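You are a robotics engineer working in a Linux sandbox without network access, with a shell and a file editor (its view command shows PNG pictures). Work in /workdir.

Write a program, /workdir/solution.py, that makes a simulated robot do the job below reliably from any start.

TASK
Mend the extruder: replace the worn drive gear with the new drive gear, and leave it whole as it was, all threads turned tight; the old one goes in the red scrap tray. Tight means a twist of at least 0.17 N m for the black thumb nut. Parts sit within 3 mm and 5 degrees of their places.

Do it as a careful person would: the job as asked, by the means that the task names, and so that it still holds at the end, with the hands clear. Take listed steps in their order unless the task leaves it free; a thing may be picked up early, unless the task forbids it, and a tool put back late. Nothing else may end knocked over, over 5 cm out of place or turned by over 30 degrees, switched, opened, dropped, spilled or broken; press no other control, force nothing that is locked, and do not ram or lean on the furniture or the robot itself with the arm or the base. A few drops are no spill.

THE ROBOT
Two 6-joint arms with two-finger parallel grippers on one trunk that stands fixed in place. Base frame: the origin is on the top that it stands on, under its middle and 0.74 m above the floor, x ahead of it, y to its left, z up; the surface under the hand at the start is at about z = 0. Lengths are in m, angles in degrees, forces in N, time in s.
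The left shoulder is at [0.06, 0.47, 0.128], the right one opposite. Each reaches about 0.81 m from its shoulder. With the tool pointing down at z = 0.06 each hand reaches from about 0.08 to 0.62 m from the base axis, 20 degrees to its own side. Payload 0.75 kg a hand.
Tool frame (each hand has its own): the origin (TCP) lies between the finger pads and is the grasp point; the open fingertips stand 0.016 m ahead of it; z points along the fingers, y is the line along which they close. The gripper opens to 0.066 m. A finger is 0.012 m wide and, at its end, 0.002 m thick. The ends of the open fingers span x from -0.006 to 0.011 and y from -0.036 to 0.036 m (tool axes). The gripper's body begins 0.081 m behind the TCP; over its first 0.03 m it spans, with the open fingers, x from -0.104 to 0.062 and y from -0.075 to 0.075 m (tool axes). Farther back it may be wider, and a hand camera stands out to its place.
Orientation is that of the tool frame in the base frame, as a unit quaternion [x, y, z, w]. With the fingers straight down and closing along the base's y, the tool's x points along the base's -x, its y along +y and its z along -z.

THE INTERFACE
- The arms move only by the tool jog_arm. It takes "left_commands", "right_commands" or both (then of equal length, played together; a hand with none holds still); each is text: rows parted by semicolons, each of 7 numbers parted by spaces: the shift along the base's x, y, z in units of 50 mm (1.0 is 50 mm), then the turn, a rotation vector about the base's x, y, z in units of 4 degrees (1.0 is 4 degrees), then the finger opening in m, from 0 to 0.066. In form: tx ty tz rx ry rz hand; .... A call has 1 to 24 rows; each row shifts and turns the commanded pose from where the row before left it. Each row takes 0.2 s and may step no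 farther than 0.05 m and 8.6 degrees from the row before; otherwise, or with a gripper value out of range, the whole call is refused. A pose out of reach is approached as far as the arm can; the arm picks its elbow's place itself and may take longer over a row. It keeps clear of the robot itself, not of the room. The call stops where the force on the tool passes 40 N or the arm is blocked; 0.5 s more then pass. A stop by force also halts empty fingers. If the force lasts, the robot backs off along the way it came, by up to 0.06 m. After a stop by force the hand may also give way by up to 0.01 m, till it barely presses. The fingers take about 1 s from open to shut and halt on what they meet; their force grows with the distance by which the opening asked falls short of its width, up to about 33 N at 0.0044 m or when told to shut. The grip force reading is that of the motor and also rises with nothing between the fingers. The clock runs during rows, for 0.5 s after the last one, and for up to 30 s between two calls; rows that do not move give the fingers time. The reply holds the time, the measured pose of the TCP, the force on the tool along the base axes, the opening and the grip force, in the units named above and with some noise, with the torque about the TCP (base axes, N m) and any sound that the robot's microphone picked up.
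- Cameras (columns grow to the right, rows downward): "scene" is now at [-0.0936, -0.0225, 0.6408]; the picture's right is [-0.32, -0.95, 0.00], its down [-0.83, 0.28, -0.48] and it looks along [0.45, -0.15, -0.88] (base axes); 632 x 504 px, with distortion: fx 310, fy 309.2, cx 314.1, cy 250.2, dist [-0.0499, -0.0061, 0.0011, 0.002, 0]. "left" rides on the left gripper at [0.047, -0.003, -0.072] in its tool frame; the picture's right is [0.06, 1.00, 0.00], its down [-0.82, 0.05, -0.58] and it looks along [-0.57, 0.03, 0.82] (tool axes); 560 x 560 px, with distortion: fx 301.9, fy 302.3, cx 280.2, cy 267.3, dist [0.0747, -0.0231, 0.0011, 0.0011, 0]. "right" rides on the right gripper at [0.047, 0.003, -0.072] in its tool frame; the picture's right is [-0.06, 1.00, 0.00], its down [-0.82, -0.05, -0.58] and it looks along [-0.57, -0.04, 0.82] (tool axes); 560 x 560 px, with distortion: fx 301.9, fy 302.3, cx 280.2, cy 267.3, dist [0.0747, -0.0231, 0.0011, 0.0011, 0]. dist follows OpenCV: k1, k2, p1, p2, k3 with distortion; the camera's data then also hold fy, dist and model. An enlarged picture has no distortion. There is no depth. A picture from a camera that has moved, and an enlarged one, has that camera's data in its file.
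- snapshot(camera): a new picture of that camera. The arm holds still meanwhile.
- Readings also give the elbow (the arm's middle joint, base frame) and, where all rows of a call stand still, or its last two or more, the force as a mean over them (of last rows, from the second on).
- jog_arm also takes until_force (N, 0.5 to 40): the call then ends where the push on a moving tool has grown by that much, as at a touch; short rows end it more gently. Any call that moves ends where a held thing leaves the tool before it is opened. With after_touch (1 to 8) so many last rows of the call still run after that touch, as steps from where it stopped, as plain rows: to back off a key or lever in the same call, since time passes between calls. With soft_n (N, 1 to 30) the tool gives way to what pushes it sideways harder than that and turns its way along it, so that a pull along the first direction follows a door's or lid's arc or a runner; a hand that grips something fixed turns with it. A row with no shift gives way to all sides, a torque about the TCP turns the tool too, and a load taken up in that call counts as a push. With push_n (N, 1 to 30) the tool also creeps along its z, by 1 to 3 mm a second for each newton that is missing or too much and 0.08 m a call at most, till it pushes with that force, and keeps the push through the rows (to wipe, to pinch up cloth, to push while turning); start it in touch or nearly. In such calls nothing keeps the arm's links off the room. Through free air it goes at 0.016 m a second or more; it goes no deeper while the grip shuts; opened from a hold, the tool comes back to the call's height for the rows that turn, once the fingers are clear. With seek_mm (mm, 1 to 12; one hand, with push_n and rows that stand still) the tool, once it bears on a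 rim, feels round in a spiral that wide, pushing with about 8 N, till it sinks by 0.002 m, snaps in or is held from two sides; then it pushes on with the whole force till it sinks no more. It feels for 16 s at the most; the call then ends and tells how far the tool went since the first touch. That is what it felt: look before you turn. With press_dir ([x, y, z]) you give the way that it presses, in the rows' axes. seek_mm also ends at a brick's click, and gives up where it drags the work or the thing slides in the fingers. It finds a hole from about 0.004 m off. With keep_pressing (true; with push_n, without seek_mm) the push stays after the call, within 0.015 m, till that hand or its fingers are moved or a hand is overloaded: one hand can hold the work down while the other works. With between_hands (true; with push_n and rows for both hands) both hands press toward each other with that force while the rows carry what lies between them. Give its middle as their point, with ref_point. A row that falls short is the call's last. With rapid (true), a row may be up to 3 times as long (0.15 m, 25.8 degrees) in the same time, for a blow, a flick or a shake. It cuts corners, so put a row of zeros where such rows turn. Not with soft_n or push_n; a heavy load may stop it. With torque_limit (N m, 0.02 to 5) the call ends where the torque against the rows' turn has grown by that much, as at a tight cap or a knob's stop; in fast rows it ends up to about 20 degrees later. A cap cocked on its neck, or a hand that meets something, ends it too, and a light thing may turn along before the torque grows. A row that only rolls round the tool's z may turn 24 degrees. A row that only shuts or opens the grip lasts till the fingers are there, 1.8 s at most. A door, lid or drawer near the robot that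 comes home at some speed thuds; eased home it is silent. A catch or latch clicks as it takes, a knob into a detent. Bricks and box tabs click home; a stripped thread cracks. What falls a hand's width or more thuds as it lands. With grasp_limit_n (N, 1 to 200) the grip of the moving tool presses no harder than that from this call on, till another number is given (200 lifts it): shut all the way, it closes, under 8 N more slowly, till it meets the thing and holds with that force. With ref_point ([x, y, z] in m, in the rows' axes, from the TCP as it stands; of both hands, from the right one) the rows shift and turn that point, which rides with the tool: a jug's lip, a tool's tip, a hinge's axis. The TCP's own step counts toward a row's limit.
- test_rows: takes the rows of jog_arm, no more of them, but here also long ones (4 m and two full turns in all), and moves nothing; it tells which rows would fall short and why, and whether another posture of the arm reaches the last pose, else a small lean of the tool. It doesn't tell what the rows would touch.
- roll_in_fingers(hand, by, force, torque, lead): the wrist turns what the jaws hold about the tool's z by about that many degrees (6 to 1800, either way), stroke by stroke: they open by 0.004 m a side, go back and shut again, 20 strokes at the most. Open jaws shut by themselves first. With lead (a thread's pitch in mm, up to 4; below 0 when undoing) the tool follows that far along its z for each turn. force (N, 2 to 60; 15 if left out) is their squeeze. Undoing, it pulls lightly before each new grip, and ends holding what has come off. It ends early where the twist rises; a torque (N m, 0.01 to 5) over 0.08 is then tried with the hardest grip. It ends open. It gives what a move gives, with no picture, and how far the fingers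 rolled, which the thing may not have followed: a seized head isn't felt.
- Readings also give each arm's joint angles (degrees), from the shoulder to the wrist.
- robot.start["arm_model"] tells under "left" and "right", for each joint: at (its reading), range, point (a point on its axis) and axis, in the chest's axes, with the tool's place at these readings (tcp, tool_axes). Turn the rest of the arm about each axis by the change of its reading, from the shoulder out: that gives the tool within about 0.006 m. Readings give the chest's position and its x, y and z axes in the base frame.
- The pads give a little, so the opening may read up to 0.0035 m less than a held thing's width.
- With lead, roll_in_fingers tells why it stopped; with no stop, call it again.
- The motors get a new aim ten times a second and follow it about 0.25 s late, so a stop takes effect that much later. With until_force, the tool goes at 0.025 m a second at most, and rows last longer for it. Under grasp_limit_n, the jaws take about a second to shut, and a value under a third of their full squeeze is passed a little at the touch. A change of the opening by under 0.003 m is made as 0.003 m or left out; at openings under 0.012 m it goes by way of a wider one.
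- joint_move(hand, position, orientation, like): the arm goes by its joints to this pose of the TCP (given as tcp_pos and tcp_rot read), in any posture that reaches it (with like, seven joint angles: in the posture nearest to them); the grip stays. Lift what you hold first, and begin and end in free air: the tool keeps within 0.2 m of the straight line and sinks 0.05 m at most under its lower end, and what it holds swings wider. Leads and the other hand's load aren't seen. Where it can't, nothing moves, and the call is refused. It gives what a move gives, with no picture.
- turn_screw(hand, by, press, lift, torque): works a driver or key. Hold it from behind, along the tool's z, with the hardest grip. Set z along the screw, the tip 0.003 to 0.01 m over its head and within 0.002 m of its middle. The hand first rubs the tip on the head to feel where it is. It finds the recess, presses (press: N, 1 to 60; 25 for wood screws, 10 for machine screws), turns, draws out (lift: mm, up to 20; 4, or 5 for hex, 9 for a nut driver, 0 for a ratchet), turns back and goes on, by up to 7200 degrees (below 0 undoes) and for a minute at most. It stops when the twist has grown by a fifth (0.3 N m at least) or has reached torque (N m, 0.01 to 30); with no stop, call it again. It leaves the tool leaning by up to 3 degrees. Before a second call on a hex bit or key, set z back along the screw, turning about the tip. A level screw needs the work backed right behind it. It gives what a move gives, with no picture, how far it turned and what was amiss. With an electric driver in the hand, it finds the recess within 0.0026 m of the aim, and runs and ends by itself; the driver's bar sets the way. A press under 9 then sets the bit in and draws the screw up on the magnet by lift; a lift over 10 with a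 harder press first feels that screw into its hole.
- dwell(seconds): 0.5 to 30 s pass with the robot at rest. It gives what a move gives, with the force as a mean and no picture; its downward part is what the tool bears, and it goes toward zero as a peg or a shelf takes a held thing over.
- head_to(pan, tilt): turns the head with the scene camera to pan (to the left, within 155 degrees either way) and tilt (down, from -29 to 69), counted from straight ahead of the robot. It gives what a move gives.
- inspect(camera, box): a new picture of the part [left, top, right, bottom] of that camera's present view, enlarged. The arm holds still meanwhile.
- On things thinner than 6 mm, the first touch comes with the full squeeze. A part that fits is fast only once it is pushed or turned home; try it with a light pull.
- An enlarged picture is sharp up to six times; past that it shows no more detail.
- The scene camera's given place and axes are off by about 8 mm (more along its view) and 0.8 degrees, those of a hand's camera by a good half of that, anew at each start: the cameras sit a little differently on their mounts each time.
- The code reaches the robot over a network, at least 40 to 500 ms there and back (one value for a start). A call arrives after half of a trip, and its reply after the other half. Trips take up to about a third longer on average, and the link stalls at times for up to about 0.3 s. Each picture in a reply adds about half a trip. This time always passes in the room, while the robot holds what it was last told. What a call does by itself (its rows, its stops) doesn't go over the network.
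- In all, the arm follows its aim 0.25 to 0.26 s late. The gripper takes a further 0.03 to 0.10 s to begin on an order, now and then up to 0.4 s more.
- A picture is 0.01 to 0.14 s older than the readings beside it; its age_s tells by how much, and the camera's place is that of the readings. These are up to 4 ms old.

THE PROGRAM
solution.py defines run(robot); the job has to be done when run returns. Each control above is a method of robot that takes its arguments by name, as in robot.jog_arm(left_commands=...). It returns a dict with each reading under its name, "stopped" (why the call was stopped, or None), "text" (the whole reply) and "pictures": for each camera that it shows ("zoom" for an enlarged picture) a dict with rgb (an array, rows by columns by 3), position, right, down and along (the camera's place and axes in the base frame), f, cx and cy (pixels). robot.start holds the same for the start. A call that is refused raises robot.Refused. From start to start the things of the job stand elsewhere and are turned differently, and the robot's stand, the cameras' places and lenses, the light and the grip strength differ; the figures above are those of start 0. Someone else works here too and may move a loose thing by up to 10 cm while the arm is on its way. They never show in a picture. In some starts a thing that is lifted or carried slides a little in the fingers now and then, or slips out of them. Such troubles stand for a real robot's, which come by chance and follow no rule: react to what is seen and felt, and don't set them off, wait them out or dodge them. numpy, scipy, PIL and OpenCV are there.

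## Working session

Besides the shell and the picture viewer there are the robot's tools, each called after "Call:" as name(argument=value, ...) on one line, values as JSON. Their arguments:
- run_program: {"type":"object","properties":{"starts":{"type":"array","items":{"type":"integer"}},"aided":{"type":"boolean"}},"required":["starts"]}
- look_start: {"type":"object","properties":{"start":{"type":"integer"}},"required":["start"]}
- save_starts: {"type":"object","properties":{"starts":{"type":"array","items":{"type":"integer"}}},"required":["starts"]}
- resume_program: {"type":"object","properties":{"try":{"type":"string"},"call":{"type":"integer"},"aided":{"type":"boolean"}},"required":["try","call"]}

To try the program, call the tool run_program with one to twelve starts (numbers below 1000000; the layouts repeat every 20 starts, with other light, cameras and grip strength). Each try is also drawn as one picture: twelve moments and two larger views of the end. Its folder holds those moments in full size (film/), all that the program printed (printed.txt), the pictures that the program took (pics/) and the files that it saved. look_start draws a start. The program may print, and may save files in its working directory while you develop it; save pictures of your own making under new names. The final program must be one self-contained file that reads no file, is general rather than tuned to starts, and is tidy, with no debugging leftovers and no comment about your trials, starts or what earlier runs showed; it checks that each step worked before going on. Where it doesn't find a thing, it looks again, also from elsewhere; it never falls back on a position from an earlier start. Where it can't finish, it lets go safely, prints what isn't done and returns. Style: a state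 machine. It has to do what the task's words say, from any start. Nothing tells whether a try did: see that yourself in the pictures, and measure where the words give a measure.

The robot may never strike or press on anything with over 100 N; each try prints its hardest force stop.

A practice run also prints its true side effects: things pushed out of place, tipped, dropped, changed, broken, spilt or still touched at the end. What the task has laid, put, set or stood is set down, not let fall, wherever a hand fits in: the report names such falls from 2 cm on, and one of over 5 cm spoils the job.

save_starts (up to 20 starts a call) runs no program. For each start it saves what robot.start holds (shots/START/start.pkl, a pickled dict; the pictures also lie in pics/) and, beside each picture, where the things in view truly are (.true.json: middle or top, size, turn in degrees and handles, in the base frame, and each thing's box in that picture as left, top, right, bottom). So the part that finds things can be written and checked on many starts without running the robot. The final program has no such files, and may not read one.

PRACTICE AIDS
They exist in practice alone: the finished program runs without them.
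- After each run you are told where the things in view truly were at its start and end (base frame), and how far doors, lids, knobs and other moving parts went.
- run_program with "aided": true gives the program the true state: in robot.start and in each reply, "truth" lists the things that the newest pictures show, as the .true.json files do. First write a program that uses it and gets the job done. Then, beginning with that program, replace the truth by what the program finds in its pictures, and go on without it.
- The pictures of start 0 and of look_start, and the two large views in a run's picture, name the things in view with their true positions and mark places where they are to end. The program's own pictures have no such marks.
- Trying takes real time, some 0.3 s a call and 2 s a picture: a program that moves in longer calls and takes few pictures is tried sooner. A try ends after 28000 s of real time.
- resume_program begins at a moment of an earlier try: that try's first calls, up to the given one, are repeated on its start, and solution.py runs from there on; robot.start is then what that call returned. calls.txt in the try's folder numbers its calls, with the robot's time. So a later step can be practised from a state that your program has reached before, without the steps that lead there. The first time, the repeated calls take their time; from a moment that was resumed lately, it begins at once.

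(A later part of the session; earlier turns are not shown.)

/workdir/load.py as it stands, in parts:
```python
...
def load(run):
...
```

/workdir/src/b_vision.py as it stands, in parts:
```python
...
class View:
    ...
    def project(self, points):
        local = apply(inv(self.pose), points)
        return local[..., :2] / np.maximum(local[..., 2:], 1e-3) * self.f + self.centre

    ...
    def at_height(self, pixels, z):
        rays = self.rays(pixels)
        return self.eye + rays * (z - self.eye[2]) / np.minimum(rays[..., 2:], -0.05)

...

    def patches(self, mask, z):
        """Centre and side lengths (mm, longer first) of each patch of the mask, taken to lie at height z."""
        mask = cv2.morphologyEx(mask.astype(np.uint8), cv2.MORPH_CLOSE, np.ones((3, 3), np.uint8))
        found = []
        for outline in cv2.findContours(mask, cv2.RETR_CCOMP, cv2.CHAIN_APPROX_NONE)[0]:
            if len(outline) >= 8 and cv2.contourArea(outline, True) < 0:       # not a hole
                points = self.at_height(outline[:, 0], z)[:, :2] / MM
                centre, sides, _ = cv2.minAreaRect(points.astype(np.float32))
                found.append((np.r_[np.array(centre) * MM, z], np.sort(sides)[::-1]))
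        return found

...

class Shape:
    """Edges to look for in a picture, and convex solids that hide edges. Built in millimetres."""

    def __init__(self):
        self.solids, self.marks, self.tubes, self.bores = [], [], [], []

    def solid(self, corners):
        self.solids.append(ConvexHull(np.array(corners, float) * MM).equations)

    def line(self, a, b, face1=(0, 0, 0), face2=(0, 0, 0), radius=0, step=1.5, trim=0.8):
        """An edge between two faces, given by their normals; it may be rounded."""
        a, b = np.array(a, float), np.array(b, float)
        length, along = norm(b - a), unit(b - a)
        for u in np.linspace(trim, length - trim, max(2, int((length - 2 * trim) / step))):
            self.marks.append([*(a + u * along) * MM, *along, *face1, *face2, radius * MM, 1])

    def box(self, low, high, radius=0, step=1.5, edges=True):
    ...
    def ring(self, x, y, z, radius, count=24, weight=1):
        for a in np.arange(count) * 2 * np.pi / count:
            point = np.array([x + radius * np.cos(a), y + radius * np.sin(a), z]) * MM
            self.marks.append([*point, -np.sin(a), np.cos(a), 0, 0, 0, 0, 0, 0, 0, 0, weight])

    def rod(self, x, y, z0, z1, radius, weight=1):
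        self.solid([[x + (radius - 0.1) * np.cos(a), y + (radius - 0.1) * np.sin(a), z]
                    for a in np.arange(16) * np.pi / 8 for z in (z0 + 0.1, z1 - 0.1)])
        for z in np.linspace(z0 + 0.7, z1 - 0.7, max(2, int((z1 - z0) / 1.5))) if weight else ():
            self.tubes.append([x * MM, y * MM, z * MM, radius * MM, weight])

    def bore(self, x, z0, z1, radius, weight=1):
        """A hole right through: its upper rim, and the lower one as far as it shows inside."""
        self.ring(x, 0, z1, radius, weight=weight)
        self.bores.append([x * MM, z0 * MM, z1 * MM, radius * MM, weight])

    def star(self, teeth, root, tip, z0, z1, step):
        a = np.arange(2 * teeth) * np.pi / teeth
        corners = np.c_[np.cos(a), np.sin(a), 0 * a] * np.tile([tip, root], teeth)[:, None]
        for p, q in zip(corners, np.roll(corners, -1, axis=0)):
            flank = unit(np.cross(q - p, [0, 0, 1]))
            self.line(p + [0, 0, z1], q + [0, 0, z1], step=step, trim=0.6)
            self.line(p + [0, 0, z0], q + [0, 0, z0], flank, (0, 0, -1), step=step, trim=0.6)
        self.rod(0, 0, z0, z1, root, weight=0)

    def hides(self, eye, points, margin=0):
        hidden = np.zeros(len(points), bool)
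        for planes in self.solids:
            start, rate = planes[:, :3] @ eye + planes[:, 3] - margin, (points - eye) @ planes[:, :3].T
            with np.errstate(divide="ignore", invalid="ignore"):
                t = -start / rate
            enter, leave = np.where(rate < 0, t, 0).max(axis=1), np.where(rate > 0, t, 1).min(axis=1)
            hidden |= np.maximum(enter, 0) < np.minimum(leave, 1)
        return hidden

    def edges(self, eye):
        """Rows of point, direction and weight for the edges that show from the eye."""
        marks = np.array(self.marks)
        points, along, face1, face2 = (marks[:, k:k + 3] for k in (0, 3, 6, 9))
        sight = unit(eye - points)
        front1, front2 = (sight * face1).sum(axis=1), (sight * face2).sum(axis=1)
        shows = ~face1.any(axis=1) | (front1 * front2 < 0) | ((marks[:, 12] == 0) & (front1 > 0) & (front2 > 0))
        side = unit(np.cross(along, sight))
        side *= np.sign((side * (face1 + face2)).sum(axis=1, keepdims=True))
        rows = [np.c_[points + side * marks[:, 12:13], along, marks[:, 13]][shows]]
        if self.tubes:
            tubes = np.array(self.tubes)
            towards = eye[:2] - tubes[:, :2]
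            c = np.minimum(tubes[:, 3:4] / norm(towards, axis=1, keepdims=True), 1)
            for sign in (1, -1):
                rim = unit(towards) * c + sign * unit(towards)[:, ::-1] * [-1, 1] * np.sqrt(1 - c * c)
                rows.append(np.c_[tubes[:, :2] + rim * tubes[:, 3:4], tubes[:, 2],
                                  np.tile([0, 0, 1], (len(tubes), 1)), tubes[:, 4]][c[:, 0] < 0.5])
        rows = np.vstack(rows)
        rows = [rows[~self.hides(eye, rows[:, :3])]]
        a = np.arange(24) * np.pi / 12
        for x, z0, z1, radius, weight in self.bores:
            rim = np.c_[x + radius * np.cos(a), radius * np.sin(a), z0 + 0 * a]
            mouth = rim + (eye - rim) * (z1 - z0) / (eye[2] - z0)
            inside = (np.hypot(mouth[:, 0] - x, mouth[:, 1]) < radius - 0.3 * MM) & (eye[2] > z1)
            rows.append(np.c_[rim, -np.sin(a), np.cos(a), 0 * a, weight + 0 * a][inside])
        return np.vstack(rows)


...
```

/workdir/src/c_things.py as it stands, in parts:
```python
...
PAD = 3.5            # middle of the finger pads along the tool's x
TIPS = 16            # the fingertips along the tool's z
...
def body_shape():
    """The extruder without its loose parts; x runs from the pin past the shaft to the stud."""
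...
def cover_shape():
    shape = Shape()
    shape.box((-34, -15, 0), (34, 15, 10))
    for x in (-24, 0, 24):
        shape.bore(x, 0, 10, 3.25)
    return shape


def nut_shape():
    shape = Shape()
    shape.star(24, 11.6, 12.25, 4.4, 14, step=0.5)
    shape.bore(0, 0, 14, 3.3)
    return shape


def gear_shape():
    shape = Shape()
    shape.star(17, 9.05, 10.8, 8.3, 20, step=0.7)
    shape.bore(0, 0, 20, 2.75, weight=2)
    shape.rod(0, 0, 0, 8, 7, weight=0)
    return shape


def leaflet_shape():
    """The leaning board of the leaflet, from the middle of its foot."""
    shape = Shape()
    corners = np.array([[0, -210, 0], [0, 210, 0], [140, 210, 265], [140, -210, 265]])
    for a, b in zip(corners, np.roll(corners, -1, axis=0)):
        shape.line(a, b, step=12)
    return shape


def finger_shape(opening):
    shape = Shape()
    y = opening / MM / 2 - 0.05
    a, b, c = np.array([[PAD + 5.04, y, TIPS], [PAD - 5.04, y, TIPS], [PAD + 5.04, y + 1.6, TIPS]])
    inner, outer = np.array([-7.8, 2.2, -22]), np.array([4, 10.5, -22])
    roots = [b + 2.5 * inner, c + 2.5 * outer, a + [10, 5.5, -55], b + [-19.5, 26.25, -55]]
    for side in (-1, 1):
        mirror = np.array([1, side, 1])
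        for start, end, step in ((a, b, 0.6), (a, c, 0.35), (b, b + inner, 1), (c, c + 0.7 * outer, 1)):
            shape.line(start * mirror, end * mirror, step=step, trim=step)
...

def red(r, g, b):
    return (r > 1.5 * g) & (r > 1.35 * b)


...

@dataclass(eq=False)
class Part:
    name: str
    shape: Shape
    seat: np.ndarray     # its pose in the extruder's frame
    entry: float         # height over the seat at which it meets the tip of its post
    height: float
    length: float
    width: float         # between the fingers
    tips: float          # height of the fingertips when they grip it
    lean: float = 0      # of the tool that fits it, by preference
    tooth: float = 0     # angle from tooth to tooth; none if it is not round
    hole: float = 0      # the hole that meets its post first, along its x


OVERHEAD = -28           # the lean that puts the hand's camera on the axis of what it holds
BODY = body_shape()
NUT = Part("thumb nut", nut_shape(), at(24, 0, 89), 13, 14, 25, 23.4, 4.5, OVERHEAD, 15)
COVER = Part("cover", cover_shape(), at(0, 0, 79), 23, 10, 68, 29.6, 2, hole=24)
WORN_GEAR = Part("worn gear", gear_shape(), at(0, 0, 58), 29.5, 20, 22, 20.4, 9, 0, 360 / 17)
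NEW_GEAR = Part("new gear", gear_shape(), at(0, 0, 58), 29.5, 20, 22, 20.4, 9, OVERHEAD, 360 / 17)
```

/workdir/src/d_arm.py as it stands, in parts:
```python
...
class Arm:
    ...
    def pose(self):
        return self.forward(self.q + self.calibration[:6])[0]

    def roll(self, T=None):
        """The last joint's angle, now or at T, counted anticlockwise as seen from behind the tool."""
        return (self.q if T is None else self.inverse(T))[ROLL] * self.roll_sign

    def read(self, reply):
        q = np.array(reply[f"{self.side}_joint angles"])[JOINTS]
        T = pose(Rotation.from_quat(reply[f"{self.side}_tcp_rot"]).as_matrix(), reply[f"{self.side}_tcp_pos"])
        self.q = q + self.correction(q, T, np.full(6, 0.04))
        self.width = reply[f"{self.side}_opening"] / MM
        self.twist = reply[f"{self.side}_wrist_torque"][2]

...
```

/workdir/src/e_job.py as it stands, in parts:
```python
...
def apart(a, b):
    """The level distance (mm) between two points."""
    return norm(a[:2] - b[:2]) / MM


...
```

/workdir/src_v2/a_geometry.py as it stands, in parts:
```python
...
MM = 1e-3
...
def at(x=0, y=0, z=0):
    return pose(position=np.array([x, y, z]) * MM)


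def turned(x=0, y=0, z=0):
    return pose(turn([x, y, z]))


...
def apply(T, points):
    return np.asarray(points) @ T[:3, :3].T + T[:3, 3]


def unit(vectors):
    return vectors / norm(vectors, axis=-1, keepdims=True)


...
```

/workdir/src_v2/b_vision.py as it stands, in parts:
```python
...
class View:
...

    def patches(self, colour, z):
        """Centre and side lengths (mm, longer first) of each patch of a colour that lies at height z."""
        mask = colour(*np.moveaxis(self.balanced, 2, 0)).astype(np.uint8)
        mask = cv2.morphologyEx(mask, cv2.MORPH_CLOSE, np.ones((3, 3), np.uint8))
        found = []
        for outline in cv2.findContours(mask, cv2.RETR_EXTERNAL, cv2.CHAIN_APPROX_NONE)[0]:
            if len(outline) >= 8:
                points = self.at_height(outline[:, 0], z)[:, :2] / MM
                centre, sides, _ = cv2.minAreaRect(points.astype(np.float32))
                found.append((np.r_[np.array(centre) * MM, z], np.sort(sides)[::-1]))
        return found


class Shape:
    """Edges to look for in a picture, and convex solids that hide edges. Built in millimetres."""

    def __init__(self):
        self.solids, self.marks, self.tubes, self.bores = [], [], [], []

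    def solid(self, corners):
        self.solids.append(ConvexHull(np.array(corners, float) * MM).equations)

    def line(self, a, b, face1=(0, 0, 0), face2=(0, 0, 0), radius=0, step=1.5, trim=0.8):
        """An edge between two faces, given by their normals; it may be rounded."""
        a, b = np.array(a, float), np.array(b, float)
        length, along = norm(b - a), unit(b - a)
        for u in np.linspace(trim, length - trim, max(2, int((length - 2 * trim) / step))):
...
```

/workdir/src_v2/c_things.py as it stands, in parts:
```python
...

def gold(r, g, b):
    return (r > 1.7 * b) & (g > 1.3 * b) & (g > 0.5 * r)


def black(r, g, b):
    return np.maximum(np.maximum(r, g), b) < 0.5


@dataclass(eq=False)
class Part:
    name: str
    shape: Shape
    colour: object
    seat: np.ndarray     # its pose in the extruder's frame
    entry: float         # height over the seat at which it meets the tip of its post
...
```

View /workdir/tmp/m.png

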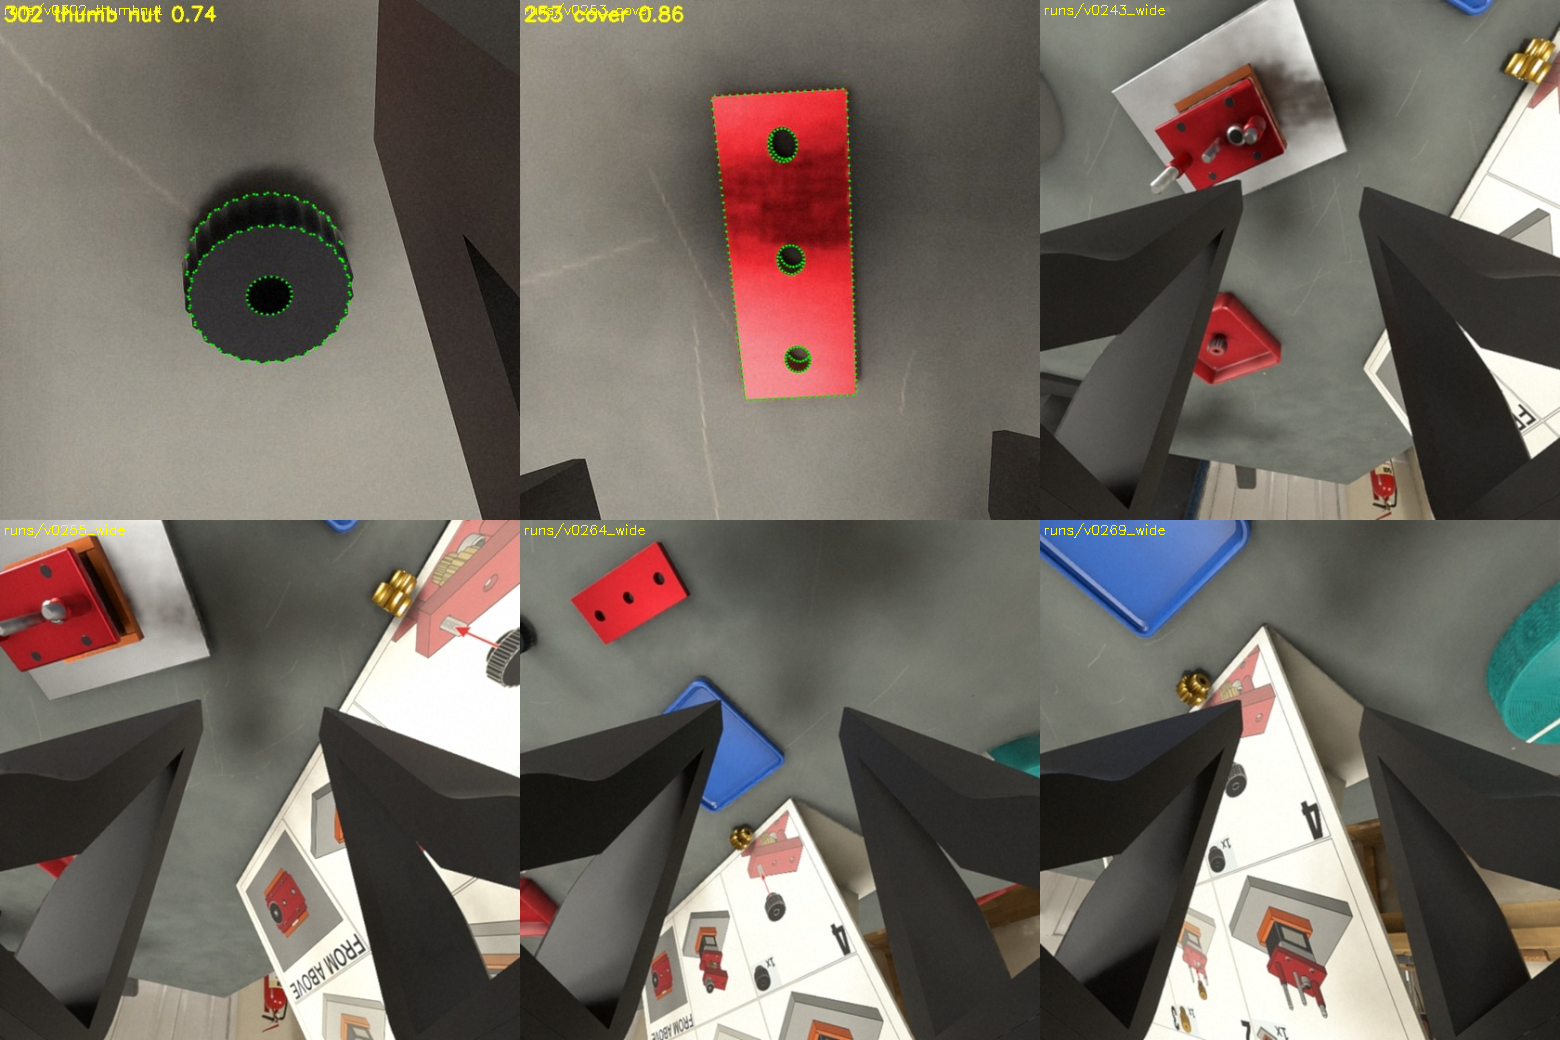

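```bash
cd /workdir && python3 - <<'E'
import json,glob
d=json.load(open(glob.glob('/workdir/shots/12/pics/*scene.true.json')[0]))
for t in [v for v in d.values() if isinstance(v,list)][0]:
    print({k:v for k,v in t.items() if k in('name','size','centre','yaw')})
E
grep -h 'twist on' runs/0{39,40}_start*/printed.txt | awk '{print $5}' | tr '\n' ' '; for d in runs/0{39,40}_start*; do echo -n "$d: "; grep -E ' spin -4' $d/log.txt | awk '{print $(NF-2)}' | tr '\n' ' '; echo; done
```

```text
{'name': 'extruder', 'centre': [0.168, 0.061, 0.051], 'size': [0.13, 0.1, 0.102], 'yaw': -131.0}
{'name': 'new drive gear', 'centre': [0.229, 0.224, 0.016], 'size': [0.022, 0.021, 0.02], 'yaw': -88.0}
{'name': 'extruder cover', 'centre': [0.168, 0.061, 0.084], 'size': [0.068, 0.03, 0.01], 'yaw': -131.0}
{'name': 'black thumb nut', 'centre': [0.152, 0.043, 0.096], 'size': [0.025, 0.024, 0.014], 'yaw': -131.0}
{'name': 'scrap', 'size': [0.104, 0.104], 'yaw': -126.0}
{'name': 'extruder leaflet', 'centre': [0.457, 0.062, 0.133], 'size': [0.42, 0.193, 0.265], 'yaw': -77.0}
{'name': 'blue parts tray', 'centre': [0.229, 0.224, 0.006], 'size': [0.1, 0.1, 0.011], 'yaw': -88.0}
{'name': 'red scrap tray', 'centre': [0.222, -0.182, 0.013], 'size': [0.11, 0.11, 0.025], 'yaw': -126.0}
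{'name': 'teal refill coil', 'centre': [0.45, 0.42, 0.018], 'size': [0.124, 0.124, 0.036], 'yaw': -172.0}
0.58 0.39 0.41 0.42 0.43 0.46 0.47 0.31 0.41 0.48 0.42 runs/039_start1: 0.22 0.18 0.09 0.25 0.19 0.38 0.36 0.33 0.58 
runs/039_start2: 0.02 0.20 0.26 0.36 0.39 
runs/039_start3: 0.41 0.40 
runs/039_start5: 0.25 0.30 0.34 0.42 
runs/040_start10: 0.22 0.40 0.43 
runs/040_start11: 0.36 0.38 0.46 
runs/040_start12: 
runs/040_start4: 0.26 0.42 0.47 
runs/040_start6: 0.26 0.31 0.26 0.22 0.17 
runs/040_start7: 0.12 0.27 0.23 0.36 0.38 0.41 
runs/040_start8: 0.30 0.34 0.37 0.48 
runs/040_start9: 0.26 0.27 0.21 0.18 0.04 0.22 0.35 0.42 
```

```bash
cd /workdir && rm -rf src_v3 && cp -r src src_v3 && python3 - <<'E'
p='src/b_vision.py';s=open(p).read()
old=s[s.index("    def patches("):s.index("class Shape:")]
new='''    def patches(self, colour, z):
        """Pose and side lengths (mm, longer first) of each patch of a colour that lies at height z."""
        mask = colour(*np.moveaxis(self.balanced, 2, 0)).astype(np.uint8)
        mask = cv2.morphologyEx(mask, cv2.MORPH_CLOSE, np.ones((3, 3), np.uint8))
        found = []
        for outline in cv2.findContours(mask, cv2.RETR_EXTERNAL, cv2.CHAIN_APPROX_NONE)[0]:
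            if len(outline) >= 8:
                points = self.at_height(outline[:, 0], z)[:, :2] / MM
                centre, sides, yaw = cv2.minAreaRect(points.astype(np.float32))
                found.append((at(*centre) @ turned(z=yaw), np.sort(sides)[::-1]))
        return found

    def spots(self, colour, size, blockers):
        """Places just over the table that show a spot of this colour and size (mm), each with its strength."""
        grid = np.moveaxis(np.mgrid[-200:550:3, -500:500:3, 10:11], 0, -1)[:, :, 0] * MM
        picture = colour(*np.moveaxis(self.balanced, 2, 0)).astype(np.float32)
        like = cv2.remap(picture, self.project(grid).astype(np.float32), None, cv2.INTER_LINEAR)
        for blocker, B in [*self.blockers, *blockers]:
            like[like > 0] *= ~blocker.hides(apply(inv(B), self.eye), apply(inv(B), grid[like > 0]), 3 * MM)
        inner, outer = (cv2.GaussianBlur(like, (0, 0), size / k) for k in (12, 4))
        strength = inner - 1.3 * outer
        peaks = (strength >= cv2.dilate(strength, np.ones((11, 11)))) & (strength > 0.1)
        return list(zip(grid[peaks], strength[peaks]))


'''
s=s.replace(old,new)
old=s[s.index("    def bore("):s.index("    def hides(")]
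new='''    def bore(self, x, z0, z1, radius, weight=1):
        """A hole right through: its rims, the lower one also as far as it shows inside."""
        for z in (z0, z1):
            self.ring(x, 0, z, radius, weight=weight)
        self.bores.append([x * MM, z0 * MM, z1 * MM, radius * MM, weight])

    def wheel(self, teeth, root, tip, z0, z1, hub, step):
        """A toothed wheel on a hub. The ridges of its teeth count only in views from the side or from below."""
        a, up = np.arange(2 * teeth) * np.pi / teeth, np.array([0, 0, 1])
        corners = np.c_[np.cos(a), np.sin(a), 0 * a] * np.tile([tip, root], teeth)[:, None]
        flanks = unit(np.cross(np.roll(corners, -1, axis=0) - corners, up))
        for k, corner in enumerate(corners):
            self.line(corners[k - 1] + z1 * up, corner + z1 * up, flanks[k - 1], up, step=step, trim=0.6)
            self.line(corners[k - 1] + z0 * up, corner + z0 * up, flanks[k - 1], -up, step=step, trim=0.6)
            if k % 2 == 0:
                self.line(corner + z0 * up, corner + z1 * up, flanks[k - 1] - 1.3 * up, flanks[k] - 1.3 * up, step=2)
        for out in unit(corners):
            foot, along = hub * out, 0.3 * np.cross(up, out)
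            self.line(foot - along, foot + along, out - 0.6 * up, -up, trim=0)
        self.rod(0, 0, z0, z1, root, weight=0)
        self.rod(0, 0, 0, z0, hub)

'''
s=s.replace(old,new)
s=s.replace('''    def edges(self, eye):''','''    def clearance(self, points):
        """The least distance (mm) from the solids to the points; below zero if one is inside."""
        return min((points @ planes[:, :3].T + planes[:, 3]).max(axis=1).min() for planes in self.solids) / MM

    def edges(self, eye):''')
open(p,'w').write(s)

p='src/c_things.py';s=open(p).read()
s=s.replace("shape.star(24, 11.6, 12.25, 4.4, 14, step=0.5)","shape.wheel(24, 11.6, 12.25, 4.4, 14, hub=7, step=0.5)")
s=s.replace("shape.star(17, 9.05, 10.8, 8.3, 20, step=0.7)","shape.wheel(17, 9.05, 10.8, 8.3, 20, hub=7, step=0.7)")
s=s.replace("    shape.rod(0, 0, 0, 8, 7, weight=0)\n","")
s=s.replace('''        shape.line(a, b, step=12)
    return shape
''','''        shape.line(a, b, step=12)
    shape.solid([*corners + [0.5, 0, 0], *corners * [0, 1, 0] + [190, 0, 0]])
    return shape


def tray_shape(side, height):
    """The walls of a tray."""
    shape, half = Shape(), side / 2
    for inner, outer in ((-half, 5 - half), (half - 5, half)):
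        shape.box((inner, -half, -9), (outer, half, height), edges=False)
        shape.box((-half, inner, -9), (half, outer, height), edges=False)
    return shape
''')
s=s.replace('''def red(r, g, b):''','''def finger_points(opening):
    """Points all over the fingers when they are so far (mm) apart."""
    tip = np.array([[[x, y, 0] for x in np.linspace(-5, 5, 6)] for y in (0, 1.6)]).reshape(-1, 3)
    root = np.array([[[x, y, -55] for x in np.linspace(-24.5, 15, 6)] for y in (5.5, 28)]).reshape(-1, 3)
    points = np.vstack([tip + u * (root - tip) for u in np.linspace(0, 1, 15)]) + [PAD, opening / 2, TIPS]
    return np.r_[points, points * [1, -1, 1]] * MM


def red(r, g, b):''')
s=s.replace('''@dataclass(eq=False)
class Part:
    name: str
    shape: Shape
''','''def gold(r, g, b):
    return (r > 1.5 * b) & (g > 1.25 * b) & (g > 0.55 * r)


def dark(r, g, b):
    return np.clip(2 - 2.4 * np.maximum(np.maximum(r, g), b), 0, 1)


@dataclass(eq=False)
class Part:
    name: str
    shape: Shape
    colour: object
''')
old=s[s.index("    length: float"):]
new='''    width: float         # between the fingers
    tips: float          # height of the fingertips when they grip it
    lean: float = 0      # of the tool that fits it, by preference
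    tooth: float = 0     # angle from tooth to tooth; none if it is not round
    hole: float = 0      # the hole that meets its post first, along its x

    def middle(self, T):
        return apply(T, [0, 0, self.height * MM / 2])

    def bottom(self, T):
        return apply(T, np.array(self.shape.marks)[:, :3])[:, 2].min()

    def stood(self, T, spot):
        """The shift that brings the part from T to rest on the spot."""
        return pose(position=spot - np.r_[self.middle(T)[:2], self.bottom(T)])

    def span(self, tool, T):
        """Its width (mm) along the line on which the tool closes."""
        return self.height if abs(tool[:3, 1] @ T[:3, 2]) > 0.7 else self.width


OVERHEAD = -28           # the lean that puts the hand's camera on the axis of what it holds
BODY, LEAFLET, SCRAP_TRAY, PARTS_TRAY = body_shape(), leaflet_shape(), tray_shape(112, 25), tray_shape(102, 11)
NUT = Part("thumb nut", nut_shape(), dark, at(24, 0, 89), 13, 14, 23.4, 4.5, OVERHEAD, 15)
COVER = Part("cover", cover_shape(), red, at(0, 0, 79), 23, 10, 29.6, 2, hole=24)
WORN_GEAR = Part("worn gear", gear_shape(), dark, at(0, 0, 58), 29.5, 20, 20.4, 9, 0, 360 / 17)
NEW_GEAR = Part("new gear", gear_shape(), gold, at(0, 0, 58), 29.5, 20, 20.4, 9, OVERHEAD, 360 / 17)


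'''
s=s.replace(old,new)
open(p,'w').write(s)
E
```

```text
(no output)
```

```bash
cd /workdir && ls && wc -l src/* src_v3/* devrun.py && cat src/a_geometry.py src/b_vision.py
```

```text
an1.py
an10.py
an11.py
an12.py
an13.py
an14.py
an15.py
an16.py
an17.py
an2.py
an3.py
an4.py
an5.py
an6.py
an7.py
an8.py
an9.py
brief.sh
calib.py
ctl.py
ctl_old.py
dev.py
devlib.py
devrun.py
exp.py
exp1.py
job0.py
kin.py
link.py
load.py
mk.sh
models.py
mont.py
pics
plot.py
runs
shots
solution.py
src
src_v1
src_v2
src_v3
start0
t1.py
t2.py
t3.py
t4.py
t5.py
tmp
vis.py
    94 src/a_geometry.py
   309 src/b_vision.py
   141 src/c_things.py
   247 src/d_arm.py
   751 src/e_job.py
    94 src_v3/a_geometry.py
   299 src_v3/b_vision.py
   102 src_v3/c_things.py
   247 src_v3/d_arm.py
   751 src_v3/e_job.py
   112 devrun.py
  3147 total
"""Replace the extruder's worn drive gear with the new one.

The scene camera finds the things; the hand cameras then fit edge models to them,
which also calibrates each arm. A state machine takes the extruder apart, scraps the
worn gear and rebuilds the stack, looking before and after every step.

Poses are 4x4 matrices in metres. Angles are in degrees, small lengths in millimetres.
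"""
from dataclasses import dataclass
from functools import cached_property, reduce

import cv2
import numpy as np
from numpy.linalg import inv, norm
from scipy.spatial import ConvexHull
from scipy.spatial.transform import Rotation

MM = 1e-3


class Setback(Exception):
    """A step did not go as it should; the job regroups and looks again."""


# ------------------------------------------------------------------ geometry

def turn(vector):
    return Rotation.from_rotvec(vector, degrees=True).as_matrix()


def rotvec(matrix):
    return Rotation.from_matrix(matrix).as_rotvec(degrees=True)


def pose(rotation=np.eye(3), position=(0, 0, 0)):
    T = np.eye(4)
    T[:3, :3], T[:3, 3] = rotation, position
    return T


def at(x=0, y=0, z=0):
    return pose(position=np.array([x, y, z]) * MM)


def turned(x=0, y=0, z=0):
    return pose(turn([x, y, z]))


def upright(position, yaw):
    return pose(turn([0, 0, yaw]), position)


def raised(T, millimetres):
    return at(z=millimetres) @ T


def apply(T, points):
    return np.asarray(points) @ T[:3, :3].T + T[:3, 3]


def unit(vectors):
    return vectors / norm(vectors, axis=-1, keepdims=True)


def gap(A, B):
    """The shift (mm) and turn (degrees) from pose A to pose B, along the outer axes."""
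    return np.r_[(B[:3, 3] - A[:3, 3]) / MM, rotvec(B[:3, :3] @ A[:3, :3].T)]


def moved(T, step):
    return pose(turn(step[3:]) @ T[:3, :3], T[:3, 3] + step[:3] * MM)


def heading(T):
    return np.degrees(np.arctan2(T[1, 0] - T[0, 1], T[0, 0] + T[1, 1]))


def tilt(T):
    return np.degrees(np.arccos(np.clip(T[2, 2], -1, 1)))


def wrapped(angle):
    return (angle + 180) % 360 - 180


def angle_about(axis, a, b):
    """The turn about the axis that takes direction a towards direction b."""
    return np.degrees(np.arctan2(axis @ np.cross(a, b), a @ b - (a @ axis) * (b @ axis)))


def variances(*sigmas):
    return np.diag(np.square(np.hstack(sigmas).astype(float)))


# ------------------------------------------------------------------ vision

class View:
    """A picture without distortion, with the pose of its camera and what blocks its sight."""
    COARSE = 3

    def __init__(self, picture):
        rgb = np.ascontiguousarray(picture["rgb"])
        self.f, self.centre = picture["f"], np.array([picture["cx"], picture["cy"]], float)
        if picture.get("dist") is not None:
            ideal = np.array([[self.f, 0, self.centre[0]], [0, self.f, self.centre[1]], [0, 0, 1]])
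            lens = ideal.copy()
            lens[1, 1] = picture["fy"]
            rgb = cv2.undistort(rgb, lens, np.array(picture["dist"], float), None, ideal)
        self.rgb, self.size = rgb, np.array(rgb.shape[1::-1])
        self.image = cv2.GaussianBlur(np.sqrt(rgb.astype(np.float32) + 8) * 16, (0, 0), 0.9)
        axes = np.array([picture["right"], picture["down"], picture["along"]]).T
        self.pose = pose(Rotation.from_matrix(axes).as_matrix(), picture["position"])
        self.blockers = []

    @property
    def eye(self):
        return self.pose[:3, 3]

    def project(self, points):
        local = apply(inv(self.pose), points)
        return local[..., :2] / np.maximum(local[..., 2:], 1e-3) * self.f + self.centre

    def rays(self, pixels):
        flat = (np.asarray(pixels, float) - self.centre) / self.f
        return unit(np.insert(flat, 2, 1, axis=-1) @ self.pose[:3, :3].T)

    def at_height(self, pixels, z):
        rays = self.rays(pixels)
        return self.eye + rays * (z - self.eye[2]) / np.minimum(rays[..., 2:], -0.05)

    @cached_property
    def edge_maps(self):
        """Coarse maps of edge strength, one for each of twelve directions."""
        small = cv2.resize(self.image, None, fx=1 / self.COARSE, fy=1 / self.COARSE, interpolation=cv2.INTER_AREA)
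        gx, gy = cv2.Sobel(small, cv2.CV_32F, 1, 0) / 8, cv2.Sobel(small, cv2.CV_32F, 0, 1) / 8
        size = norm(np.hypot(gx, gy), axis=2)
        maps = []
        for angle in np.arange(12) * np.pi / 12:
            along = norm(gx * np.cos(angle) + gy * np.sin(angle), axis=2)
            maps.append(cv2.GaussianBlur((along / (size + 1e-3)) ** 8 * size ** 2 / (size ** 2 + 100), (0, 0), 1))
        return np.array(maps, np.float32)

    @cached_property
    def balanced(self):
        """The picture scaled so that the grey of the table is (1, 1, 1)."""
        rgb = cv2.GaussianBlur(self.rgb.astype(np.float32), (0, 0), 0.7)
        grey = (rgb.min(axis=2) > 0.6 * rgb.max(axis=2)) & (rgb.max(axis=2) > 70)
        return (rgb + 4) / (np.median(rgb[grey], axis=0) + 4 if grey.any() else 128)

    def patches(self, colour, z):
        """Pose and side lengths (mm, longer first) of each patch of a colour that lies at height z."""
        mask = colour(*np.moveaxis(self.balanced, 2, 0)).astype(np.uint8)
        mask = cv2.morphologyEx(mask, cv2.MORPH_CLOSE, np.ones((3, 3), np.uint8))
        found = []
        for outline in cv2.findContours(mask, cv2.RETR_EXTERNAL, cv2.CHAIN_APPROX_NONE)[0]:
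            if len(outline) >= 8:
                points = self.at_height(outline[:, 0], z)[:, :2] / MM
                centre, sides, yaw = cv2.minAreaRect(points.astype(np.float32))
                found.append((at(*centre) @ turned(z=yaw), np.sort(sides)[::-1]))
        return found

    def spots(self, colour, size, blockers):
        """Places just over the table that show a spot of this colour and size (mm), each with its strength."""
        grid = np.moveaxis(np.mgrid[-200:550:3, -500:500:3, 10:11], 0, -1)[:, :, 0] * MM
        picture = colour(*np.moveaxis(self.balanced, 2, 0)).astype(np.float32)
        like = cv2.remap(picture, self.project(grid).astype(np.float32), None, cv2.INTER_LINEAR)
        for blocker, B in [*self.blockers, *blockers]:
            like[like > 0] *= ~blocker.hides(apply(inv(B), self.eye), apply(inv(B), grid[like > 0]), 3 * MM)
        inner, outer = (cv2.GaussianBlur(like, (0, 0), size / k) for k in (12, 4))
        strength = inner - 1.3 * outer
        peaks = (strength >= cv2.dilate(strength, np.ones((11, 11)))) & (strength > 0.1)
        return list(zip(grid[peaks], strength[peaks]))


class Shape:
    """Edges to look for in a picture, and convex solids that hide edges. Built in millimetres."""

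    def __init__(self):
        self.solids, self.marks, self.tubes, self.bores = [], [], [], []

    def solid(self, corners):
        self.solids.append(ConvexHull(np.array(corners, float) * MM).equations)

    def line(self, a, b, face1=(0, 0, 0), face2=(0, 0, 0), radius=0, step=1.5, trim=0.8):
        """An edge between two faces, given by their normals; it may be rounded."""
        a, b = np.array(a, float), np.array(b, float)
        length, along = norm(b - a), unit(b - a)
        for u in np.linspace(trim, length - trim, max(2, int((length - 2 * trim) / step))):
            self.marks.append([*(a + u * along) * MM, *along, *face1, *face2, radius * MM, 1])

    def box(self, low, high, radius=0, step=1.5, edges=True):
        ends, inset = np.array([low, high], float), 0.15 + 0.35 * radius
        self.solid(np.stack(np.meshgrid(*(ends + [[inset], [-inset]]).T), -1).reshape(-1, 3))
        for axis, i, j in np.ndindex(3 * edges, 2, 2):
            u, v = (axis + 1) % 3, (axis + 2) % 3
            face1, face2 = np.eye(3)[u] * (2 * i - 1), np.eye(3)[v] * (2 * j - 1)
            edge = ends.copy()
            edge[:, u], edge[:, v] = ends[i, u], ends[j, v]
            self.line(*(edge - radius * (face1 + face2)), face1, face2, radius, step, 0.8 + radius)

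    def ring(self, x, y, z, radius, count=24, weight=1):
        for a in np.arange(count) * 2 * np.pi / count:
            point = np.array([x + radius * np.cos(a), y + radius * np.sin(a), z]) * MM
            self.marks.append([*point, -np.sin(a), np.cos(a), 0, 0, 0, 0, 0, 0, 0, 0, weight])

    def rod(self, x, y, z0, z1, radius, weight=1):
        self.solid([[x + (radius - 0.1) * np.cos(a), y + (radius - 0.1) * np.sin(a), z]
                    for a in np.arange(16) * np.pi / 8 for z in (z0 + 0.1, z1 - 0.1)])
        for z in np.linspace(z0 + 0.7, z1 - 0.7, max(2, int((z1 - z0) / 1.5))) if weight else ():
            self.tubes.append([x * MM, y * MM, z * MM, radius * MM, weight])

    def bore(self, x, z0, z1, radius, weight=1):
        """A hole right through: its rims, the lower one also as far as it shows inside."""
        for z in (z0, z1):
            self.ring(x, 0, z, radius, weight=weight)
        self.bores.append([x * MM, z0 * MM, z1 * MM, radius * MM, weight])

    def wheel(self, teeth, root, tip, z0, z1, hub, step):
        """A toothed wheel on a hub. The ridges of its teeth count only in views from the side or from below."""
        a, up = np.arange(2 * teeth) * np.pi / teeth, np.array([0, 0, 1])
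        corners = np.c_[np.cos(a), np.sin(a), 0 * a] * np.tile([tip, root], teeth)[:, None]
        flanks = unit(np.cross(np.roll(corners, -1, axis=0) - corners, up))
        for k, corner in enumerate(corners):
            self.line(corners[k - 1] + z1 * up, corner + z1 * up, flanks[k - 1], up, step=step, trim=0.6)
            self.line(corners[k - 1] + z0 * up, corner + z0 * up, flanks[k - 1], -up, step=step, trim=0.6)
            if k % 2 == 0:
                self.line(corner + z0 * up, corner + z1 * up, flanks[k - 1] - 1.3 * up, flanks[k] - 1.3 * up, step=2)
        for out in unit(corners):
            foot, along = hub * out, 0.3 * np.cross(up, out)
            self.line(foot - along, foot + along, out - 0.6 * up, -up, trim=0)
        self.rod(0, 0, z0, z1, root, weight=0)
        self.rod(0, 0, 0, z0, hub)

    def hides(self, eye, points, margin=0):
        hidden = np.zeros(len(points), bool)
        for planes in self.solids:
            start, rate = planes[:, :3] @ eye + planes[:, 3] - margin, (points - eye) @ planes[:, :3].T
            with np.errstate(divide="ignore", invalid="ignore"):
                t = -start / rate
            enter, leave = np.where(rate < 0, t, 0).max(axis=1), np.where(rate > 0, t, 1).min(axis=1)
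            hidden |= np.maximum(enter, 0) < np.minimum(leave, 1)
        return hidden

    def clearance(self, points):
        """The least distance (mm) from the solids to the points; below zero if one is inside."""
        return min((points @ planes[:, :3].T + planes[:, 3]).max(axis=1).min() for planes in self.solids) / MM

    def edges(self, eye):
        """Rows of point, direction and weight for the edges that show from the eye."""
        marks = np.array(self.marks)
        points, along, face1, face2 = (marks[:, k:k + 3] for k in (0, 3, 6, 9))
        sight = unit(eye - points)
        front1, front2 = (sight * face1).sum(axis=1), (sight * face2).sum(axis=1)
        shows = ~face1.any(axis=1) | (front1 * front2 < 0) | ((marks[:, 12] == 0) & (front1 > 0) & (front2 > 0))
        side = unit(np.cross(along, sight))
        side *= np.sign((side * (face1 + face2)).sum(axis=1, keepdims=True))
        rows = [np.c_[points + side * marks[:, 12:13], along, marks[:, 13]][shows]]
        if self.tubes:
            tubes = np.array(self.tubes)
            towards = eye[:2] - tubes[:, :2]
            c = np.minimum(tubes[:, 3:4] / norm(towards, axis=1, keepdims=True), 1)
            for sign in (1, -1):
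                rim = unit(towards) * c + sign * unit(towards)[:, ::-1] * [-1, 1] * np.sqrt(1 - c * c)
                rows.append(np.c_[tubes[:, :2] + rim * tubes[:, 3:4], tubes[:, 2],
                                  np.tile([0, 0, 1], (len(tubes), 1)), tubes[:, 4]][c[:, 0] < 0.5])
        rows = np.vstack(rows)
        rows = [rows[~self.hides(eye, rows[:, :3])]]
        a = np.arange(24) * np.pi / 12
        for x, z0, z1, radius, weight in self.bores:
            rim = np.c_[x + radius * np.cos(a), radius * np.sin(a), z0 + 0 * a]
            mouth = rim + (eye - rim) * (z1 - z0) / (eye[2] - z0)
            inside = (np.hypot(mouth[:, 0] - x, mouth[:, 1]) < radius - 0.3 * MM) & (eye[2] > z1)
            rows.append(np.c_[rim, -np.sin(a), np.cos(a), 0 * a, weight + 0 * a][inside])
        return np.vstack(rows)


def joined(*members):
    """One shape from several, each given with its shift."""
    whole = Shape()
    for shape, T in members:
        shift = T[:3, 3]
        whole.solids += [np.c_[planes[:, :3], planes[:, 3] - planes[:, :3] @ shift] for planes in shape.solids]
        whole.marks += [[*(row[:3] + shift), *row[3:]] for row in shape.marks]
        whole.tubes += [[*(row[:3] + shift), *row[3:]] for row in shape.tubes]
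    return whole


def visible(view, shape, T, blockers):
    eye = apply(inv(T), view.eye)
    rows = shape.edges(eye)
    points = apply(T, rows[:, :3])
    pixels = view.project(points)
    shows = ((pixels > 4) & (pixels < view.size - 5)).all(axis=1)
    shows &= norm(np.cross(rows[:, 3:6], unit(eye - rows[:, :3])), axis=1) > 0.15
    for blocker, B in [*view.blockers, *blockers]:
        shows &= ~blocker.hides(apply(inv(B), view.eye), apply(inv(B), points), 0.7 * MM)
    return rows[shows, :3], rows[shows, 3:6], rows[shows, 6]


def in_picture(view, T, points, along):
    pixels = view.project(apply(T, points))
    tangents = unit(view.project(apply(T, points + 1e-4 * along)) - pixels)
    return pixels, tangents, tangents[:, ::-1] * [-1, 1]


def nearest_edges(view, pixels, tangents, normals, sigma):
    """Distance along each normal to the likeliest edge in the picture, and its strength (0 to 1)."""
    reach = int(np.ceil(2.5 * sigma)) + 1
    steps = np.arange(-reach - 2, reach + 3)[None, :, None] * normals[:, None]
    profile = 0
    for offset in (-2, 0, 2):
        grid = ((pixels + offset * tangents)[:, None] + steps).astype(np.float32)
        profile = profile + cv2.remap(view.image, grid, None, cv2.INTER_LINEAR, borderMode=cv2.BORDER_REPLICATE) / 3
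    slope = norm(profile[:, 2:] - profile[:, :-2], axis=2) / 2
    a, b, c = slope[:, :-2], slope[:, 1:-1], slope[:, 2:]
    distance = np.arange(-reach, reach + 1) + np.clip(0.5 * (a - c) / np.minimum(a - 2 * b + c, -1e-6), -0.5, 0.5)
    strength = np.where((b >= a) & (b > c), b * b / (b * b + 36), 0)
    best = np.arange(len(pixels)), np.argmax(strength * np.exp(-distance ** 2 / (2 * sigma ** 2)), axis=1)
    return distance[best], strength[best]


@dataclass
class Search:
    """A shape to be found in a view near a guessed pose.

    The doubt gives the spread of the guess about the pivot, along and about the shape's
    own axes. Every fit returns a pose and the share of the edges that it explains.
    """
    view: View
    shape: Shape
    guess: np.ndarray
    pivot: np.ndarray
    doubt: tuple
    blockers: tuple = ()

    def fit(self, T, sigmas=(10, 7, 5, 3.5, 2.5, 2, 1.5, 1.5)):
        view, pivot = self.view, self.pivot
        prior = 1 / np.r_[np.array(self.doubt[:3]) * MM, np.radians(self.doubt[3:])] ** 2
        for k, sigma in enumerate(sigmas):
            if k % 3 == 0:
                points, along, weights = visible(view, self.shape, T, self.blockers)
                if len(points) < 25:
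                    return T, 0.0
            pixels, tangents, normals = in_picture(view, T, points, along)
            distance, strength = nearest_edges(view, pixels, tangents, normals, sigma)
            to_camera = inv(view.pose) @ T
            local = apply(to_camera, points)
            slope = np.c_[normals, -(normals * local[:, :2]).sum(axis=1) / local[:, 2]] * view.f / local[:, 2:]
            slope = slope @ to_camera[:3, :3]
            J = np.c_[slope, np.cross(points - pivot, slope)]
            X = inv(self.guess) @ T
            strayed = np.r_[apply(X, pivot) - pivot, np.radians(rotvec(X[:3, :3]))]
            step = np.zeros(6)
            for scale in (sigma, 0.7 * sigma, 0.5 * sigma):
                w = weights * strength / (1 + ((distance - J @ step) / scale) ** 2) ** 2 / max(2, sigma) ** 2
                step = np.linalg.solve(J.T @ (J * w[:, None]) + np.diag(prior), J.T @ (w * distance) - prior * strayed)
            R = turn(np.degrees(step[3:]))
            T = T @ pose(R, pivot - R @ pivot + step[:3])
        return T, float(np.average(strength * np.exp(-(distance - J @ step) ** 2 / 2.9), weights=weights))

    def shifts(self, T, reach, count):
        """Poses shifted across the picture, by up to reach mm, where the outline meets edges; each with a merit."""
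        view, k = self.view, View.COARSE
        points, along, weights = visible(view, self.shape, T, self.blockers)
        if len(points) < 25:
            return []
        pixels, _, normals = in_picture(view, T, points, along)
        middle = apply(T, self.pivot)
        distance = norm(middle - view.eye)
        r = int(min(reach * MM / distance * view.f, 240) / k) + 1
        maps = np.pad(view.edge_maps, ((0, 0), (r + 1, r + 1), (r + 1, r + 1)), constant_values=0.1)
        directions = np.round(np.arctan2(normals[:, 1], normals[:, 0]) / np.pi * 12).astype(int) % 12
        merit = np.zeros((2 * r + 1, 2 * r + 1), np.float32)
        for (x, y), d, w in zip(np.round((pixels - 1) / k).astype(int) + 1, directions, weights / weights.sum()):
            merit += w * maps[d, y:y + 2 * r + 1, x:x + 2 * r + 1]
        peaks = np.argwhere(merit >= cv2.dilate(merit, np.ones((5, 5))))
        found = []
        for y, x in sorted(peaks, key=lambda p: -merit[p[0], p[1]])[:count]:
            ray = view.rays(view.project(middle) + (np.array([x, y]) - r) * k)
            found.append((pose(position=view.eye + ray * distance - middle) @ T, merit[y, x]))
        return found

    def scan(self, starts, reach, count=6):
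        """The best fit among the likeliest shifts of several starting poses."""
        shifted = [found for T in starts for found in self.shifts(T, reach, max(2, count // len(starts)))]
        fits = [self.fit(T) for T, _ in sorted(shifted, key=lambda found: -found[1])[:count]]
        return max(fits, key=lambda found: found[1], default=(self.guess, 0.0))

    def swung(self, T, x=0, y=0, z=0):
        return T @ pose(position=self.pivot) @ turned(x, y, z) @ pose(position=-self.pivot)

    def locate(self, reach, good=0.68, rounds=8):
        """Fit from the guess, then from ever more starts round it until the fit is good."""
        random, best = np.random.default_rng(0), self.fit(self.guess)
        for k in range(rounds):
            if best[1] > good:
                break
            base, spread = (best[0], 0.3) if k % 3 == 2 else (self.guess, 0.8)
            starts = [self.swung(base, *random.normal(size=3) * self.doubt[3:] * spread) for _ in range(5)]
            best = max(best, self.scan([base, *starts], reach, 5), key=lambda found: found[1])
        return self.fit(best[0], (3, 2, 1.5, 1.5))
```

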